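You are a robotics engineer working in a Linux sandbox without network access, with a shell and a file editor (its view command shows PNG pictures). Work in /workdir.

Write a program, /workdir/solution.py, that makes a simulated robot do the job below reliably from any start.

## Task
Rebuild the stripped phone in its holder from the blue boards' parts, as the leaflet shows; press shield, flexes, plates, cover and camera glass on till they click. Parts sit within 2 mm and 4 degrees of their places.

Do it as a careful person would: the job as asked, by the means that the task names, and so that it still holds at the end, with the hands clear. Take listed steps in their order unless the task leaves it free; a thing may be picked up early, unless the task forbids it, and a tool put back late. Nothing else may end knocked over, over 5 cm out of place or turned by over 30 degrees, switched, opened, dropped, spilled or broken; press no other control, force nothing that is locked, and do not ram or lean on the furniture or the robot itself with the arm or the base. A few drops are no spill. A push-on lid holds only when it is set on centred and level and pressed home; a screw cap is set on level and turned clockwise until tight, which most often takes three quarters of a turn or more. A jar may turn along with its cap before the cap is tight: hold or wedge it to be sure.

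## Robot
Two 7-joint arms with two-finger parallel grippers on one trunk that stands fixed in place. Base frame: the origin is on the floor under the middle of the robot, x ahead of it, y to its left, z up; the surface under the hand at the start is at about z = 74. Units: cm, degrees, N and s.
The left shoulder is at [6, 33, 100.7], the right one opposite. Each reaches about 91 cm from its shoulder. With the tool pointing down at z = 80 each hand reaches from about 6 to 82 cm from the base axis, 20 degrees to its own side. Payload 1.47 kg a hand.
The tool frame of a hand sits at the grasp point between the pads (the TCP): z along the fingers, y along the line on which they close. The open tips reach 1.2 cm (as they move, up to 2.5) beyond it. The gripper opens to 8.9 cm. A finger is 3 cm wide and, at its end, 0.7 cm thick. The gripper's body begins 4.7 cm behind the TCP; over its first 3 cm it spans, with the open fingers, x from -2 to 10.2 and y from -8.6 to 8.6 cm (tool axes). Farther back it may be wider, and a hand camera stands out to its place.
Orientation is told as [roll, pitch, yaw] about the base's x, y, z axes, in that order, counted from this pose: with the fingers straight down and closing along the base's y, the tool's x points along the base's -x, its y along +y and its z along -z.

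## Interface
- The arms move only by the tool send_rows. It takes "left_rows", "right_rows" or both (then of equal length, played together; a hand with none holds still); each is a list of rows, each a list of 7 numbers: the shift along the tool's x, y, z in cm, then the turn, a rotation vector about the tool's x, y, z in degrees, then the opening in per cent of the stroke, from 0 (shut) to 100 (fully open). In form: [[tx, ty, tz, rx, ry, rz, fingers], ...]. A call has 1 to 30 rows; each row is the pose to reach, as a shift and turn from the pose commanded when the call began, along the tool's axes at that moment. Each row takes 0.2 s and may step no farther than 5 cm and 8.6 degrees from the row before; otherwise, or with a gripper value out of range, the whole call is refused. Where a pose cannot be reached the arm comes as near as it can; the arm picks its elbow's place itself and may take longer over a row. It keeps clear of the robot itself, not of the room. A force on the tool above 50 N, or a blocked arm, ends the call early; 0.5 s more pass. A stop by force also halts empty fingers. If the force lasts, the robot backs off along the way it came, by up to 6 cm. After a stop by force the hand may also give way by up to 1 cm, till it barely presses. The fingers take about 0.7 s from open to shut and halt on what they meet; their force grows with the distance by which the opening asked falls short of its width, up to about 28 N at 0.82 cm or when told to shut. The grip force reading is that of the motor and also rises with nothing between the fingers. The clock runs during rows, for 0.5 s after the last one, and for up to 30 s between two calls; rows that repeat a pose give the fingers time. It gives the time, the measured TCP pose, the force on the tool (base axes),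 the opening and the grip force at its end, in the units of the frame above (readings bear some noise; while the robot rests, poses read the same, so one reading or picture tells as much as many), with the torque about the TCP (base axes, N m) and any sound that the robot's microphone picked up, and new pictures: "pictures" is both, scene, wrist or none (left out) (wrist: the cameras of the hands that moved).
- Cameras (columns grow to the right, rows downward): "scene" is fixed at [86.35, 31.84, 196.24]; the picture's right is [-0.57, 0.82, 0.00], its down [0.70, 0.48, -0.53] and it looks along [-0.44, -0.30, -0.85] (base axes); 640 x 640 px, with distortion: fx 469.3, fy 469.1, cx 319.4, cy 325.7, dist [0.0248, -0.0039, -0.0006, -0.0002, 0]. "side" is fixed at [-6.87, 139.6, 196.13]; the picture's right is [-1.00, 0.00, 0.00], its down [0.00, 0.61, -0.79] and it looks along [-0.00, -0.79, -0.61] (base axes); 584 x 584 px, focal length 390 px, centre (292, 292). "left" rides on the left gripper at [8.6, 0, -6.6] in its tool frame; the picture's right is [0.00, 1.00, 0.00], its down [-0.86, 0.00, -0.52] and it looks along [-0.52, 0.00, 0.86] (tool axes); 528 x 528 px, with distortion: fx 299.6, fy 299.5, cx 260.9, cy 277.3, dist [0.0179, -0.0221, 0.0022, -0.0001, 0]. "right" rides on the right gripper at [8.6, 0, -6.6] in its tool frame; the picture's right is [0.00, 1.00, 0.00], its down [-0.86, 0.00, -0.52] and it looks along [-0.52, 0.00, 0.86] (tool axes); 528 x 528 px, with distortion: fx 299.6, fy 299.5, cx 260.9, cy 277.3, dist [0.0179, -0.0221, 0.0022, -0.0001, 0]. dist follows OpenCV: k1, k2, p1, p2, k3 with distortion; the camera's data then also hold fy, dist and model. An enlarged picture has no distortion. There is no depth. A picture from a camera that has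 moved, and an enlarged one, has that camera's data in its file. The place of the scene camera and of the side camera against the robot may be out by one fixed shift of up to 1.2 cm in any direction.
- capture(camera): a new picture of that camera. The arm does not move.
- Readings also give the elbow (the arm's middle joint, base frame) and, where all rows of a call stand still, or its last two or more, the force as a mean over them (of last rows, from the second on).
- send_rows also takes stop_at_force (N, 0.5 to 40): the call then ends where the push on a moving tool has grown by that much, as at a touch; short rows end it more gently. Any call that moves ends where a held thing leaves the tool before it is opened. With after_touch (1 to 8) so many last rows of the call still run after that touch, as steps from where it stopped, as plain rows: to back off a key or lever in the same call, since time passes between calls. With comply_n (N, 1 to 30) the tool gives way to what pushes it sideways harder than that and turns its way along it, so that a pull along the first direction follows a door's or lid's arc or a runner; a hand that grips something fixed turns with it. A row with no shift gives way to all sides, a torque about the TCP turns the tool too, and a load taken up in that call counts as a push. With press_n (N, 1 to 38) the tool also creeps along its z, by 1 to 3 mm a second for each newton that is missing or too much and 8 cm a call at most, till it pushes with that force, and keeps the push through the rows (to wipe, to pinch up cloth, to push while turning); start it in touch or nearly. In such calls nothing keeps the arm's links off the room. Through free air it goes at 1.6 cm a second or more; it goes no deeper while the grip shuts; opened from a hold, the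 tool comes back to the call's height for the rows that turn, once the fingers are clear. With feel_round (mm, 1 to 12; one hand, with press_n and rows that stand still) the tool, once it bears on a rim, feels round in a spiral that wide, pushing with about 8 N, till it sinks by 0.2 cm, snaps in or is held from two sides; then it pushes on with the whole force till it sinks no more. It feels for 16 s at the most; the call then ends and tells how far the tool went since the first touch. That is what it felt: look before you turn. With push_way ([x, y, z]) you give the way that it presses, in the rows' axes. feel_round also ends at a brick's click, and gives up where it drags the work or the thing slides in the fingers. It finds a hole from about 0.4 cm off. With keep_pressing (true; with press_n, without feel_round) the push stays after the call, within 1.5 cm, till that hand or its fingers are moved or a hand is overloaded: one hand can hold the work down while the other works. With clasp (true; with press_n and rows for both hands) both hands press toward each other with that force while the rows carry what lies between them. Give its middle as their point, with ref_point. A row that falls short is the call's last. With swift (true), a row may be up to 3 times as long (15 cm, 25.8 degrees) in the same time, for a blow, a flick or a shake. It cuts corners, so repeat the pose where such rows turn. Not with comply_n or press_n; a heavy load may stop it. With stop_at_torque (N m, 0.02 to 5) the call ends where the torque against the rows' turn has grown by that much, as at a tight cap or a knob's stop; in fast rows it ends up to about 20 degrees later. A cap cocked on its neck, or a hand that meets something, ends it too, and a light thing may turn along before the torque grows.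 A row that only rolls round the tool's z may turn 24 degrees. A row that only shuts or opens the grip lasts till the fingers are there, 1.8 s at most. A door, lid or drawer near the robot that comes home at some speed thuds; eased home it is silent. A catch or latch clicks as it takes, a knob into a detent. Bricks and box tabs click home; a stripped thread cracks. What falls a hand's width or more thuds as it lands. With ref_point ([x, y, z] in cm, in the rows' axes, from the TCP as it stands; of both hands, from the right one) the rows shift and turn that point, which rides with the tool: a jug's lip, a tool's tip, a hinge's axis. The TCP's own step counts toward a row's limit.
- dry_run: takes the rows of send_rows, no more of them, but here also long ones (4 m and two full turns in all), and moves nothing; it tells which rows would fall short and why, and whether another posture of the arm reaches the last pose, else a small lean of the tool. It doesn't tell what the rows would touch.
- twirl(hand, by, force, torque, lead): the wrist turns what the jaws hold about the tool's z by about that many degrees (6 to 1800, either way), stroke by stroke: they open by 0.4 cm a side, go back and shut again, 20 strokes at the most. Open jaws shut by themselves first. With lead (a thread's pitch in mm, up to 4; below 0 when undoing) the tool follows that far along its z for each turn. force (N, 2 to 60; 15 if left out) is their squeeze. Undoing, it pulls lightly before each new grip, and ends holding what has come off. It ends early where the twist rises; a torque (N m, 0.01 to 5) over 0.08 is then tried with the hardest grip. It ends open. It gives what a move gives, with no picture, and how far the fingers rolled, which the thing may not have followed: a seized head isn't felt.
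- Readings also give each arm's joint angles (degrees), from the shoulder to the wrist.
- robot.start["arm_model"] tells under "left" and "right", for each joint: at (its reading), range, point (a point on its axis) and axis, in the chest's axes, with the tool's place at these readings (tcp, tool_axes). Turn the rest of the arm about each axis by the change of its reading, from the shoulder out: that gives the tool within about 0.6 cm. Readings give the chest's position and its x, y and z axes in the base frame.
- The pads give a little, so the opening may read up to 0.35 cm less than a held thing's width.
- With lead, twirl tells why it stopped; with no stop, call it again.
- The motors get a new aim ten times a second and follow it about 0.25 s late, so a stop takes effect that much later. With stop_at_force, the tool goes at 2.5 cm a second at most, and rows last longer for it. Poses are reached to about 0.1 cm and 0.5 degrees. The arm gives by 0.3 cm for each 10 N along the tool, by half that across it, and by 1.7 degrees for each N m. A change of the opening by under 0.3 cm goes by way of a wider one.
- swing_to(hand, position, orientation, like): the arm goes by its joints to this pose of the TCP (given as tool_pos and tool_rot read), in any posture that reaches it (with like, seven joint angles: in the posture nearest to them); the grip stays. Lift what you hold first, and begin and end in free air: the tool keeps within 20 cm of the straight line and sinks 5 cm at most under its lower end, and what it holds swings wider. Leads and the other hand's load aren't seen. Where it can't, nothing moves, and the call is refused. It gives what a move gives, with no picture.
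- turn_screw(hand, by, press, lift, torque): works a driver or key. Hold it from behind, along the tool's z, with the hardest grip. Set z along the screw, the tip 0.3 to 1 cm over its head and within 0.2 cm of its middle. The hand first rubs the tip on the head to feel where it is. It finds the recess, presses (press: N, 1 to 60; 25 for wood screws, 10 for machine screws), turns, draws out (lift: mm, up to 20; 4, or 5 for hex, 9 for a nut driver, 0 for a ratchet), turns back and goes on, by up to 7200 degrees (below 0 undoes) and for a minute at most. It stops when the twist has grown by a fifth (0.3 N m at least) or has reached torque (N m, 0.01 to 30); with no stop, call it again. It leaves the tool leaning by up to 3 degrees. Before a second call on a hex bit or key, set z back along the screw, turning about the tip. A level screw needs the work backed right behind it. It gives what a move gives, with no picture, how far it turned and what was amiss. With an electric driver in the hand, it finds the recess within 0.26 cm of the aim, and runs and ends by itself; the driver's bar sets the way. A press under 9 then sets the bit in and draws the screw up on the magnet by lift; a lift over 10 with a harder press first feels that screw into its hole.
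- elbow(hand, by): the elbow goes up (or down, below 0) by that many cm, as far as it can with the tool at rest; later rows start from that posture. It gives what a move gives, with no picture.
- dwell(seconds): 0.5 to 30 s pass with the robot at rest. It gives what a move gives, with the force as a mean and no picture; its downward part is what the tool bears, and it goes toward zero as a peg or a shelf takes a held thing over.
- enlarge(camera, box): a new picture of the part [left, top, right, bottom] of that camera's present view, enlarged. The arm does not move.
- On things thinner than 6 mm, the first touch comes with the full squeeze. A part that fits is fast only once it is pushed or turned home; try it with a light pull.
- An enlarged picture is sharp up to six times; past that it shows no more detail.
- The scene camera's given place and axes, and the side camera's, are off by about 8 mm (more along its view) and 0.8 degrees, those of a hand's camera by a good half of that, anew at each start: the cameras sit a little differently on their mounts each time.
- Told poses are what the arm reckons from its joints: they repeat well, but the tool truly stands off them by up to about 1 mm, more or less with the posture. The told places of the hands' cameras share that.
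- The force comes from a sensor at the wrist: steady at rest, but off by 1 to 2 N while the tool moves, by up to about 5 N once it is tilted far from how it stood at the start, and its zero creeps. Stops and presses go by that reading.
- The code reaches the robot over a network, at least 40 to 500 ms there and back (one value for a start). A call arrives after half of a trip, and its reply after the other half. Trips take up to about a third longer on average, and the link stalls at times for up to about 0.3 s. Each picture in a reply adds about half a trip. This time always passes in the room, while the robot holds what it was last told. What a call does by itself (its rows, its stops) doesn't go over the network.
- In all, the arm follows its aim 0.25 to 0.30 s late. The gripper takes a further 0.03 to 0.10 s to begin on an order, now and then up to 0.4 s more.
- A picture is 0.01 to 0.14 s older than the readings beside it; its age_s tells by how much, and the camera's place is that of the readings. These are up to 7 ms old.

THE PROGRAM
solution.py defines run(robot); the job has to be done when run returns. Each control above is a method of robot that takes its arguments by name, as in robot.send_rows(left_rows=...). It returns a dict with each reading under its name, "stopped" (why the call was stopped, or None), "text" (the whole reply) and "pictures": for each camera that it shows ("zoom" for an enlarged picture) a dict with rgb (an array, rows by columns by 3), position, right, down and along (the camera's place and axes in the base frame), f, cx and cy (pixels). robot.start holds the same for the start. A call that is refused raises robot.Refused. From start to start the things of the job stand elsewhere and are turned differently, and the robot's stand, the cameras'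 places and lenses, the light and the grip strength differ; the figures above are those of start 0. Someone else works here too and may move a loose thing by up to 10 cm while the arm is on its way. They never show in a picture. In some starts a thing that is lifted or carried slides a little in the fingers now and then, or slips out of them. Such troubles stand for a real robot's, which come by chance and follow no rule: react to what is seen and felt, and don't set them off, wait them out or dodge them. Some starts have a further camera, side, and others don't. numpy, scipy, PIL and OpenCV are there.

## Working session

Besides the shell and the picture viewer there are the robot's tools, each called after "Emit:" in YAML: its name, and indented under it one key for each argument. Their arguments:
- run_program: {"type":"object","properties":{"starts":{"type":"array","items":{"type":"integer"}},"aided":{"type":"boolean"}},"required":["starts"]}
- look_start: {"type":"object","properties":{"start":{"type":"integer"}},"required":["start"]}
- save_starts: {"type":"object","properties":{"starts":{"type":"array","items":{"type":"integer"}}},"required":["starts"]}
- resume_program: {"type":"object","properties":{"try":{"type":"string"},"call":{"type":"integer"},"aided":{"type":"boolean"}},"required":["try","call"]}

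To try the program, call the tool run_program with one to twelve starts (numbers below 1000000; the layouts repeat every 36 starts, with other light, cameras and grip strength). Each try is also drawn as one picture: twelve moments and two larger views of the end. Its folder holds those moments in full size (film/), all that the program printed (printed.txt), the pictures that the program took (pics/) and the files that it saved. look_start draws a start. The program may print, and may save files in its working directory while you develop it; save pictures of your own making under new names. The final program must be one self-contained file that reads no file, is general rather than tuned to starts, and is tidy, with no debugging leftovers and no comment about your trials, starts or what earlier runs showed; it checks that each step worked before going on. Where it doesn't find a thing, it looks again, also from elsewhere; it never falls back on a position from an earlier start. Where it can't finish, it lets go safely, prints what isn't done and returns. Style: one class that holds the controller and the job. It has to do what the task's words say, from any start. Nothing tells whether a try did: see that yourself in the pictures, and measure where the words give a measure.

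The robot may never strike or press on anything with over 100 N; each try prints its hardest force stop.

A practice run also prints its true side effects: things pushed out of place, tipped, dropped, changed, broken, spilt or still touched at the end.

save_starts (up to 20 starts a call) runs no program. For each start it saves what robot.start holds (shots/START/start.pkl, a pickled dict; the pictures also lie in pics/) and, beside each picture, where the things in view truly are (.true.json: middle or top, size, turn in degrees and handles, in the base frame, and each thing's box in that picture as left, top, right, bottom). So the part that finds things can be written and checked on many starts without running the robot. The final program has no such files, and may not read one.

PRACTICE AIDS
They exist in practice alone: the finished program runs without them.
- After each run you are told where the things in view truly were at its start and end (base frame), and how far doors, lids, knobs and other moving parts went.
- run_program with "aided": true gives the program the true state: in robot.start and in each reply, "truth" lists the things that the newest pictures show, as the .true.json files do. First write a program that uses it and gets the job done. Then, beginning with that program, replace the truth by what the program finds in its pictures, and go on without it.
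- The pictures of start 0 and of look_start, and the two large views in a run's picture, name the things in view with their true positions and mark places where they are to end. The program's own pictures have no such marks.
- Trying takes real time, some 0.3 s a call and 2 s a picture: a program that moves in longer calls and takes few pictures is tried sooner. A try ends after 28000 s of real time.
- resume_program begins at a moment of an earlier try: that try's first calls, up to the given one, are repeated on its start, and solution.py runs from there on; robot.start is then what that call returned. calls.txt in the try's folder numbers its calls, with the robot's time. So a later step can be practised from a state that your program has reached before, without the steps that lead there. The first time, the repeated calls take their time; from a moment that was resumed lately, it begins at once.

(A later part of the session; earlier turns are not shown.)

```bash
cd /workdir && wc -l core.py && cp core.py core_v10a.py && sed -n 1,420p core.py
```

```text
1288 core.py
"""Rebuilds a stripped phone in its holder from the parts on the two blue boards.

Each hand leans 45 degrees outward and grips with the low corner of its pads, which
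puts its camera right above the part. Parts, phone and fingers are measured by fitting
their outlines to enlarged pictures; heights are taken by touch.

Poses are 4 x 4 matrices in cm. A thing's own axes: u along the phone toward its dock,
v across it toward the cameras' side, w up.
"""
from types import SimpleNamespace as Record

import cv2
import numpy as np
from numpy.lib.stride_tricks import sliding_window_view
from scipy.ndimage import gaussian_filter1d, maximum_filter, maximum_filter1d
from scipy.optimize import least_squares
from scipy.spatial.transform import Rotation

SIDE = {"left": 1, "right": -1}
STROKE = 8.88
LEAN = 45
EASY_TURN = 55
PACE = 1.2  # cm a row over the table: within longer rows the hand dips
SHOULDER = {"left": (6, 33, 0), "right": (6, -33, 0)}  # from the chest
ARM_REACH, WRIST_OFFSET, HAND_LENGTH = 64, 7.6, 24.7
WALL = -40  # the wrist keeps to the left of this
SWIVEL = {"left": 20, "right": -25}  # third joint: turns both elbows to the left, away from the wall
TABLE = 74.0
BOARD_THICKNESS = 0.5
PEDESTAL = 0.8
FLOOR_HEIGHT = 1.65

# The parts, by the leaflet's steps.
# home: place on the board. seat: what the part rests on, and where.
# shapes: each (u, v, length, breadth, corner radius, bottom, top); the first is the body.
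# rings: half axes of printed ellipses, for a part whose body looks like its seat. hollow: shapes seen from below.
# grip: (u, v, w) of the pads' corner, and any further lean. width: what lies between the pads.
# pinch: how far short of that they are told to close.
# twist: how far it may turn between the pads, where that is more than its length suggests.
# clear: least height of that corner above the seat. drift: how far it swings back as it drops from there.
# spots: where the part is pressed. ends: where a fingertip slides it, if not at its spots.
# eager: it clicks at the lightest touch. traps: loose parts that are checked once more before it goes on.
# sure: the fit's quality that tells it from its empty seat.
PARTS = {
    "main board": dict(
        hand="left", home=(-3.0, -4.0), seat=("phone", -3.85, -0.8, 0), pocket=True,
        shapes=[(0, 0, 2.7, 3.6, 0.06, 0, 0.15), (-0.5, 0, 1.2, 1.6, 0.04, 0.15, 0.3),
                (0.95, 1.1, 0.64, 1.04, 0.15, 0.15, 0.3), (0.95, -1.1, 0.64, 1.04, 0.15, 0.15, 0.3)],
        grip=(0, 0.45, -0.08), width=2.68, clear=0.2, spots=[(-0.5, 0, 0.3)]),
    "dock board": dict(
        hand="right", home=(-6.6, -11.5), seat=("phone", 5.25, 0, 0), pocket=True,
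        shapes=[(0, 0, 2.3, 1.6, 0.06, 0, 0.14), (-0.76, 0.3, 0.64, 1.04, 0.15, 0.14, 0.28),
                (0.77, 0, 0.74, 0.86, 0.15, 0.14, 0.45)],
        grip=(0, 0, -0.07), width=2.28, clear=0.25, spots=[(0.77, 0, 0.45)]),
    "front camera": dict(
        hand="left", home=(0.0, -11.5), seat=("phone", -5.95, -2.05, 0), pocket=True,
        shapes=[(0, 0, 0.9, 0.9, 0.06, 0, 0.5), (0, 0, 0.7, 0.7, 0, 0.5, 0.5)],
        grip=(0, 0, 0.22), width=0.9, clear=0.25, spots=[(0, 0, 0.5)]),
    "ear speaker": dict(
        hand="left", home=(-4.2, -11.5), seat=("phone", -5.95, -0.2, 0), pocket=True,
        shapes=[(0, 0, 0.9, 1.5, 0.06, 0, 0.45), (0, 0, 0.7, 1.3, 0, 0.45, 0.45)],
        grip=(0, 0.3, 0.2), width=0.9, clear=0.25, spots=[(0, 0, 0.45)]),
    "wide camera": dict(
        hand="left", home=(4.2, -7.6), seat=("phone", -4.25, 1.95, 0), pocket=True,
        shapes=[(0, 0, 1.1, 1.1, 0.06, 0, 0.6), (0, 0, 0.8, 0.8, 0.4, 0.6, 0.75)],
        grip=(0, 0, 0.24), width=1.1, clear=0.18, spots=[(0, 0, 0.75)]),
    "main camera": dict(
        hand="left", home=(4.2, -11.5), seat=("phone", -5.75, 1.95, 0), pocket=True,
        shapes=[(0, 0, 1.3, 1.3, 0.06, 0, 0.6), (0, 0, 1.0, 1.0, 0.5, 0.6, 0.75)],
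        grip=(0, -0.48, 0.36), width=1.3, twist=5, clear=0.64, drift=0.04, spots=[(0, 0, 0.75)]),
    "coin motor": dict(
        hand="right", home=(3.2, -11.5), seat=("phone", 4.61, 2.05, 0), pocket=True,
        shapes=[(0, 0, 1.0, 1.0, 0.5, 0, 0.4), (0, 0, 0.71, 0.71, 0.355, 0.4, 0.4)],
        grip=(0, 0, -0.03), width=1.0, pinch=0.22, clear=0.18, spots=[(0, 0, 0.4)]),
    "headphone jack": dict(
        hand="right", home=(7.2, -11.5), seat=("phone", 5.87, 1.95, 0), pocket=True,
        shapes=[(0, 0, 1.1, 0.9, 0.06, 0, 0.5), (0.395, 0, 0.19, 0.8, 0, 0.5, 0.5)],
        grip=(0, 0, 0.26), width=1.1, clear=0.45, spots=[(0, 0, 0.5)]),
    "speaker box": dict(
        hand="right", home=(-1.2, -11.5), seat=("phone", 5.25, -2.0, 0), pocket=True,
        shapes=[(0, 0, 2.3, 1.3, 0.06, 0, 0.5), (0, 0, 2.1, 1.1, 0, 0.5, 0.5),
                (-0.36, 0, 1.22, 0.87, 0.33, 0.5, 0.5), (0.735, 0, 0.38, 0.38, 0.19, 0.5, 0.5)],
        grip=(0, 0, 0.22), width=2.28, clear=0.25, spots=[(0, 0, 0.5)]),
    "battery": dict(
        hand="right", home=(-5.2, -5.4), seat=("phone", 0.8, -0.35, 0), pocket=True,
        shapes=[(0, 0, 6.0, 4.6, 0.1, 0, 0.45), (-2.72, 0, 0.54, 4.56, 0, 0.45, 0.45),
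                (0.85, -0.93, 3.56, 2.4, 0.2, 0.45, 0.45), (0.85, -0.93, 3.44, 2.28, 0.16, 0.45, 0.45)],
        grip=(0, -0.2, 0.15), width=6.0, clear=0.18, spots=[(0, 0, 0.45)], ends=[(-2, 0, 0.45), (2, 0, 0.45)]),
    "chip shield": dict(
        hand="left", home=(3.0, -3.2), seat=("main board", -0.5, 0, 0.3),
        shapes=[(0, 0, 1.46, 1.86, 0.1, -0.15, 0.12)], hollow=[(0, 0, 1.26, 1.66, 0.04, 0, 0.15)],
        grip=(0, 0.17, -0.1), width=1.47, clear=0.18, spots=[(0, 0, 0.12)], clicks=True, eager=True, sure=0.88,
        traps=["main board", "dock board", "battery"]),
    "battery flex": dict(
        hand="right", home=(5.6, -1.1), seat=("main board", 1.82, -1.1, 0.45),
        shapes=[(0, 0, 2.2, 0.85, 0.1, 0, 0.1), (0.8, 0, 0.42, 0.62, 0.1, 0.1, 0.1),
                (-0.87, 0, 0.45, 0.85, 0.05, 0.1, 0.1)],
        grip=(0, 0, -0.12), width=2.2, clear=0.05, spots=[(-0.87, 0, 0.1)], clicks=True, eager=True),
    "long flex": dict(
        hand="right", home=(-4.0, 0.3), seat=("phone", 0.8, 0.3, 0.45),
        shapes=[(0, 0, 7.85, 0.85, 0.1, 0, 0.1), (-3.69, 0, 0.46, 0.85, 0.05, 0.1, 0.1),
                (3.69, 0, 0.46, 0.85, 0.05, 0.1, 0.1)],
        grip=(0, 0, -0.15), width=7.84, clear=0.05, spots=[(-3.7, 0, 0.1), (3.7, 0, 0.1)], clicks=True),
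    "charging coil": dict(
        hand="right", home=(5.0, -6.1), seat=("phone", 1.65, -1.35, 0.45),
        shapes=[(0, 0, 3.4, 2.3, 0.3, 0, 0.1)], rings=[(1.505, 1.015), (0.73, 0.332)],
        grip=(0, 0, -0.12), width=3.39, clear=0.06, spots=[(0, 0, 0.1)]),
    "dock plate": dict(
        hand="left", home=(3.6, 4.0), seat=("phone", 5.3, 0, 0.62),
        shapes=[(0, 0, 2.4, 5.3, 0.25, 0, 0.16), (0.7, 1.14, 0.32, 0.32, 0.16, 0.16, 0.16),
                (0.7, -1.07, 0.32, 0.32, 0.16, 0.16, 0.16), (-0.36, 2.03, 0.98, 0.165, 0, 0.16, 0.16),
                (-0.36, -2.03, 0.98, 0.165, 0, 0.16, 0.16)],
        grip=(0, 0, -0.08), width=2.4, clear=0.05, spots=[(0.3, 0, 0.16)], clicks=True,
        traps=["front camera", "ear speaker", "coin motor", "headphone jack", "speaker box"]),
    "board plate": dict(
        hand="left", home=(-2.2, 3.0), seat=("phone", -4.45, -0.65, 0.62),
        shapes=[(0, 0, 4.1, 3.9, 0.25, 0, 0.16), (-1.5, 1.62, 0.32, 0.32, 0.16, 0.16, 0.16),
                (-1.5, -0.53, 0.32, 0.32, 0.16, 0.16, 0.16), (0.38, 1.4, 2.38, 0.11, 0, 0.16, 0.16),
                (0.38, -1.41, 2.38, 0.11, 0, 0.16, 0.16)],
        grip=(0, 0, -0.08), width=4.08, clear=0.05, spots=[(-1.0, 0.4, 0.16)], clicks=True),
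    "back cover": dict(
        hand="right", home=(0.0, 8.5), seat=("phone", 0, 0, 0),
        shapes=[(0, 0, 13.6, 6.0, 0.6, 0, 0.93), (-4.98, 1.92, 2.96, 1.47, 0.2, 0.93, 0.93)],
        grip=(-6.63, 1.92, 0.5, 5), width=0.32, pinch=0.32, clear=0.78, spots=[(0, 0, 0.93)],
        ends=[(-4.5, -0.5, 0.93), (4.5, 0, 0.93)], clicks=True, traps=["wide camera", "main camera", "charging coil"]),
    "camera glass": dict(
        hand="left", home=(0.0, 10.55), seat=("back cover", -5.0, 1.95, 0.8),
        shapes=[(0, 0, 3.25, 1.73, 0.28, 0.13, 0.34), (-0.73, 0, 1.1, 1.1, 0.55, 0.34, 0.34),
                (0.72, 0, 0.92, 0.92, 0.46, 0.34, 0.34)],
        grip=(0, 0, 0.08), width=3.3, clear=0.24, spots=[(0, 0, 0.34)], clicks=True, eager=True),
}
BOARDS = {"left": (0, 0, 12.8, 27.8, 0.6, 0, 0), "right": (0, 0, 18.8, 27.8, 0.6, 0, 0)}
HOLDER = (0, 0, 16.5, 8.3, 0.6, -0.28, -0.28)
BEZEL = (0, 0, 14.47, 6.88, 1.0, -0.28, 0)
RIM = (0, 0, 13.11, 5.49, 0.6, 0, 0.22)
TABS = [(u, 0, size, size, 0, -1.6, top) for u in (-9.5, 9.5) for size, top in ((2.1, -1.3), (0.9, -1.05))]
CLEARING = (0, -11)  # free table between the boards, in the phone's frame
FORECOURT = (0, -26)  # free table where the hand has room to lean toward the holder
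STEEP = 21  # the most that a hand can lean further with its fingers on the table
MAX_TURN = 3.3
RIB_HEIGHT = 0.15
POCKET_PLAY = 0.06
BEVEL = 0.025
AJAR = 0.14  # the fingers let go by this little, so that they guide the part and spare its neighbours
DRAG = 0.007  # how far opening fingers draw a part back, for each cm of its width


def frame(x=0.0, y=0.0, z=0.0, rx=0.0, ry=0.0, rz=0.0):
    """The pose with this shift and this rotation vector, in degrees."""
    pose = np.eye(4)
    pose[:3, :3] = Rotation.from_rotvec([rx, ry, rz], degrees=True).as_matrix()
    pose[:3, 3] = x, y, z
    return pose


def between(start, end):
    """The shift and rotation vector that lead from start to end, in start's axes."""
    step = np.linalg.inv(start) @ end
    return np.r_[step[:3, 3], Rotation.from_matrix(step[:3, :3]).as_rotvec(degrees=True)]


def apply(pose, points):
    return np.asarray(points, float) @ pose[:3, :3].T + pose[:3, 3]


def yaw_of(pose):
    return np.degrees(np.arctan2(pose[1, 0], pose[0, 0]))


def tilt_of(pose):
    return np.degrees(np.arccos(np.clip(pose[2, 2], -1, 1)))


def apart(one, other):
    """The distance between two poses over the table."""
    return np.linalg.norm(one[:2, 3] - other[:2, 3])


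def heading_of(pose):
    """How far a pose is turned from the phone's way, in which a hand leans straight outward."""
    return (yaw_of(pose) + 270) % 360 - 180


def is_steep(tool):
    return tool[2, 2] > -np.cos(np.radians(LEAN + 12))


def level(pose, height=None):
    """The same place and heading without tilt, at another height if one is given."""
    return frame(*pose[:2, 3], pose[2, 3] if height is None else height, rz=yaw_of(pose))


def sits(part, offset, slack):
    """Whether a part lies well at this offset from its seat."""
    corners = np.array([*part.shapes[0][2:4], 0]) / 2 * [[1, 1, 0], [1, -1, 0], [-1, 1, 0], [-1, -1, 0]]
    marks = corners if part.pocket else np.array(part.ends or part.spots)
    limit = 0.12 if part.clicks else 0.07 + 0.006 * part.size
    return abs(apply(offset, marks) - marks).max() < limit + slack and abs(yaw_of(offset)) < MAX_TURN


def symmetry(shapes):
    """The least turn after which a part looks the same."""
    _, _, length, breadth, radius, _, _ = shapes[0]
    if {(-u, -v, *rest) for u, v, *rest in shapes} != set(shapes):
        return 360
    return 180 if length != breadth else 90 if 2 * radius < length else 5


def lying(part):
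    """A copy of a part; if it is overturned, as a block on its lowest face, with its top down or toward the hand."""
    _, _, length, breadth, _, bottom, top = part.shapes[0]
    sizes = np.array([length, breadth, top - bottom])
    flat = min(length, breadth) > 3 * sizes[2]
    if tilt_of(part.pose) < (90 if flat else 45):
        return Record(**vars(part), base=np.eye(4), upright=True)

    def merit(turn):
        pose, (across, along, _) = part.pose @ turn, sizes @ abs(turn[:3, :3])
        handy = (along > across) == flat if abs(along - across) > 0.3 else True
        return 100 * pose[2, 2] - 100 * flat * (turn[2, 2] > -0.5) - 4 * turn[2, 1] + 2 * handy - abs(heading_of(pose)) / 180

    turn = max((frame(0, 0, 0, *way) for way in Rotation.create_group("O").as_rotvec(degrees=True)), key=merit)
    across, along, height = sizes @ abs(turn[:3, :3])
    base = part.middle @ turn @ frame(z=-height / 2)
    block_only = dict(pose=part.pose @ base, shapes=[(0, 0, across, along, 0, 0, height)], top=height, width=across,
                      grip=frame(z=0.4 * height - 0.12), edges=moved(np.linalg.inv(base) @ part.middle, part.solid))
    return Record(**{**vars(part), **block_only}, base=base, upright=False, flat=flat)


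def finger_length(gap):
    """How far the tips reach beyond the TCP; the fingers swing on an arc."""
    return np.sqrt(30.25 - (gap / 2 - 0.894) ** 2) - 2.99


def corner(gap, lean=LEAN):
    """The level frame midway between the pads' low corners, in the tool's frame."""
    c, s = np.cos(np.radians(lean)), np.sin(np.radians(lean))
    return np.array([[0, c, s, -1.5], [1, 0, 0, 0], [0, s, -c, finger_length(gap)], [0, 0, 0, 1]])


def tool_for(place, gap, lean=LEAN):
    return place @ np.linalg.inv(corner(gap, lean))


def hand_points(width):
    """Points on the underside of the open fingers and of the gripper's body, in the pads' frame."""
    points = [(side * (width / 2 + out), along, abs(along) + rise) for side in (-1, 1) for along in np.linspace(-2, 2, 21)
              for out, rise in ((0.1, 0), (0.55, 0), (1.0, 0), (1.7, 0.75))]
    return np.array([*points, (8.6, -5.4, 4.2), (-8.6, -5.4, 4.2), *((x, -10.3, 4.7) for x in (-3, 0, 3))])


def outline(shapes, inward=False, walls=False, sign=0, spacing=0.15, faces=0):
    """Edge points as rows: place, normal, tangent, depth of the wall below, sign of contrast, faces (see facing)."""
    rows = []
    for u, v, length, breadth, radius, bottom, top in shapes:
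        half = np.array([length, breadth]) / 2 - radius
        marks = []
        for angle in np.arange(4) * np.pi / 2:
            normal = np.round([np.cos(angle), np.sin(angle)])
            along = np.array([-normal[1], normal[0]])
            run = abs(along) @ half - 0.04
            if run > 0:
                for t in np.linspace(-run, run, max(int(2 * run / spacing), 8)):
                    marks.append((normal * (half + radius) + t * along, normal))
            if radius > 0.155:
                for turn in angle + np.radians([9, 27, 45, 63, 81]):
                    ray = np.array([np.cos(turn), np.sin(turn)])
                    marks.append(((normal + along) * half + radius * ray, ray))
        for point, normal in marks:
            normal = -normal if inward else normal
            rows.append([u + point[0], v + point[1], top, *normal, 0, -normal[1], normal[0], 0,
                         (top - bottom) * walls, sign, faces])
    return np.reshape(rows, (-1, 12))


def ring_outline(rings, height):
    rows = []
    for a, b in rings:
        for turn in np.linspace(0, 2 * np.pi, 60, endpoint=False):
            c, s = np.cos(turn), np.sin(turn)
            x, y = np.array([b * c, a * s]) / np.hypot(b * c, a * s)
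            rows.append([a * c, b * s, height, x, y, 0, -y, x, 0, 0, 0, 1])
    return np.reshape(rows, (-1, 12))


def solid_outline(part):
    """A part's edges from all sides, about its body's middle."""
    _, _, length, breadth, radius, bottom, top = body = part.shapes[0]
    spacing, thick = max(part.size / 24, 0.15), top - bottom > 0.25

    def face(shape, marks):
        return np.vstack([outline([shape], spacing=spacing, faces=1 + thick), outline(marks, spacing=spacing, faces=1)])

    edges = [face(body, part.shapes[1:]), ring_outline(part.rings, top)[::2],
             moved(frame(rx=180), face((*body[:6], -bottom), part.hollow))]
    edges += [(a * (length / 2 - 0.3 * radius), b * (breadth / 2 - 0.3 * radius), z, a, 0, 0, 0, 0, -a * b, 0, 0, 2)
              for a in (-1, 1) for b in (-1, 1) for z in np.linspace(bottom + 0.06, top - 0.06, 5 * thick)]
    return moved(frame(z=-(top + bottom) / 2), np.vstack(edges))


def finger_outline(gap):
    """The fingers' edges that the hand camera sees against the table, in the tool's frame."""
    length, rows = finger_length(gap), []
    c, s = np.cos(np.radians(38.5)), np.sin(np.radians(38.5))
    for side in (-1, 1):
        face, inward = side * (gap / 2 + 0.013), (0, -side, 0)
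        rows += [(x, face, length - 0.089, *inward, 1, 0, 0) for x in np.linspace(-1.1, 1.1, 16)]
        rows += [(-1.49, face, length - z, *inward, 0, 0, 1) for z in np.linspace(0.5, 3.0, 16)]
        rows += [(1.142 + 0.4 * c, face + side * y, length - 0.348 + 0.4 * s, c, 0, s, 0, 1, 0)
                 for y in np.linspace(0.2, 0.45, 8)]
        rows += [(1.542, face + side * 0.667, length - z, 0, side, 0, 0, 0, 1) for z in np.linspace(0.5, 1.3, 6)]
    return np.c_[rows, np.tile([0, 1, 0], (len(rows), 1))]


def moved(pose, edges):
    out = edges.copy()
    out[:, 0:3] = apply(pose, edges[:, 0:3])
    out[:, 3:6] = edges[:, 3:6] @ pose[:3, :3].T
    out[:, 6:9] = edges[:, 6:9] @ pose[:3, :3].T
    return out


def facing(edges, eye):
    """The edges that an eye sees: with 0 faces all, with 1 from above their face, with 2 also from before their wall."""
    way = eye - edges[:, :3]
    way /= np.linalg.norm(way, axis=1, keepdims=True)
    face, wall = ((normals * way).sum(1) > 0.15 for normals in (np.cross(edges[:, 3:6], edges[:, 6:9]), edges[:, 3:6]))
    return edges[(edges[:, 11] == 0) | face | wall & (edges[:, 11] == 2)]


def block(pose, shape, margin=0.0):
    """A shape as a box that hides what lies behind it: its middle's pose and half sizes."""
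    u, v, length, breadth, _, bottom, top = shape
    return pose @ frame(u, v, (bottom + top) / 2), np.array([length / 2 + margin, breadth / 2 + margin, (top - bottom) / 2])


def hidden(points, eye, blocks):
    """Which points cannot be seen from the eye."""
    out = np.zeros(points.shape[:-1], bool)
    for pose, half in blocks:
        inverse = np.linalg.inv(pose)
        start = apply(inverse, points)
        way = apply(inverse, eye) - start + 1e-9
        a, b = (-half - start) / way, (half - start) / way
        out |= np.minimum(a, b).max(-1).clip(0) < np.maximum(a, b).min(-1).clip(None, 1)
    return out


def headroom(points, table, blocks):
    """How far the points keep above the table and the level boxes that stand on it."""
    ground = np.full(len(points), table)
    for pose, half in blocks:
        over = (abs((points - pose[:3, 3]) @ pose[:3, :2]) < half[:2] + 0.1).all(1)
        ground[over] = np.maximum(ground[over], pose[2, 3] + half[2])
    return (points[:, 2] - ground).min()


def project(shot, points):
    local = apply(np.linalg.inv(shot.camera), points)
    x, y = (local[..., :2] / local[..., 2:].clip(0.1)).clip(-1.5, 1.5).T
    k1, k2, p1, p2, k3 = shot.dist
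    r = x * x + y * y
    gain = 1 + r * (k1 + r * (k2 + r * k3))
    warped = np.array([x * gain + 2 * p1 * x * y + p2 * (r + 2 * x * x), y * gain + p1 * (r + 2 * y * y) + 2 * p2 * x * y])
    return warped.T * shot.focal + shot.centre


def in_view(shot, pixels, margin=4):
    return ((pixels > margin) & (pixels < np.array(shot.image.shape[1::-1]) - 1 - margin)).all(-1)


def sample(image, pixels):
    pixels = pixels.astype(np.float32)
    return cv2.remap(image, pixels[..., 0], pixels[..., 1], cv2.INTER_LINEAR, borderMode=cv2.BORDER_REPLICATE)


def sight(shot, edges, pose, blocks):
    """Where a model's visible edges fall in a picture, and how they move with its pose."""
    eye = shot.camera[:3, 3]
    local_eye = apply(np.linalg.inv(pose), eye)
    edges = facing(edges, local_eye)
    points, normals = edges[:, 0:3].copy(), edges[:, 3:6]
    points[:, 2] -= (((local_eye - points) * normals).sum(1) > 0) * edges[:, 9]
    seen = in_view(shot, project(shot, apply(pose, points)))
    seen &= ~hidden(apply(pose, points + 0.04 * normals + [0, 0, 0.01]), eye, [*shot.blocks, *blocks])
    points, edges = points[seen], edges[seen]
    pixels = project(shot, apply(pose, points))
    along = project(shot, apply(pose, points + 0.01 * edges[:, 6:9])) - pixels
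    along /= np.linalg.norm(along, axis=1, keepdims=True)
    across = along[:, ::-1] * [-1, 1]
    across *= np.sign(((project(shot, apply(pose, points + 0.01 * edges[:, 3:6])) - pixels) * across).sum(1))[:, None]
    slopes = np.stack([((project(shot, apply(pose @ frame(*step), points)) - pixels) * across).sum(1) / 1e-3
                       for step in 1e-3 * np.eye(6)], 1)
    return Record(shot=shot, pixels=pixels, along=along, across=across, slopes=slopes, sign=edges[:, 10])


def contrast(view, reach):
    """Edge strength at every half pixel along each edge point's normal, reach pixels to either side."""
    offsets = np.arange(-2 * reach - 8, 2 * reach + 9) / 2
    line = view.pixels[:, None] + offsets[:, None] * view.across[:, None]
    profile = sum(sample(view.shot.image, line + k * view.along[:, None]) for k in (-3, -1.5, 0, 1.5, 3)) / 5
    slope = 2 * gaussian_filter1d(profile, 2, axis=1, order=1)[:, 8:-8]
    signed = (view.sign[:, None] * slope.sum(2) / 1.7).clip(0)
    return np.where(view.sign[:, None] == 0, np.linalg.norm(slope, axis=2), signed)


def fit(shots, edges, guess, reach, spread, blocks=()):
    """Fits an edge model's pose to pictures; returns it with the share of edges that were found.

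    reach: how far to search in up to three of the six freedoms. spread: how far each may be off.
    """
    pose, reach, spread = guess, np.array(reach, float), np.array(spread, float)
    axes, free = np.flatnonzero(reach), np.flatnonzero(spread)

    def views():
        return [view for view in (sight(shot, edges, pose, blocks) for shot in shots) if len(view.pixels) > 5]

    for _ in range(2 if len(axes) else 0):
        seen = views()
        if not seen:
```

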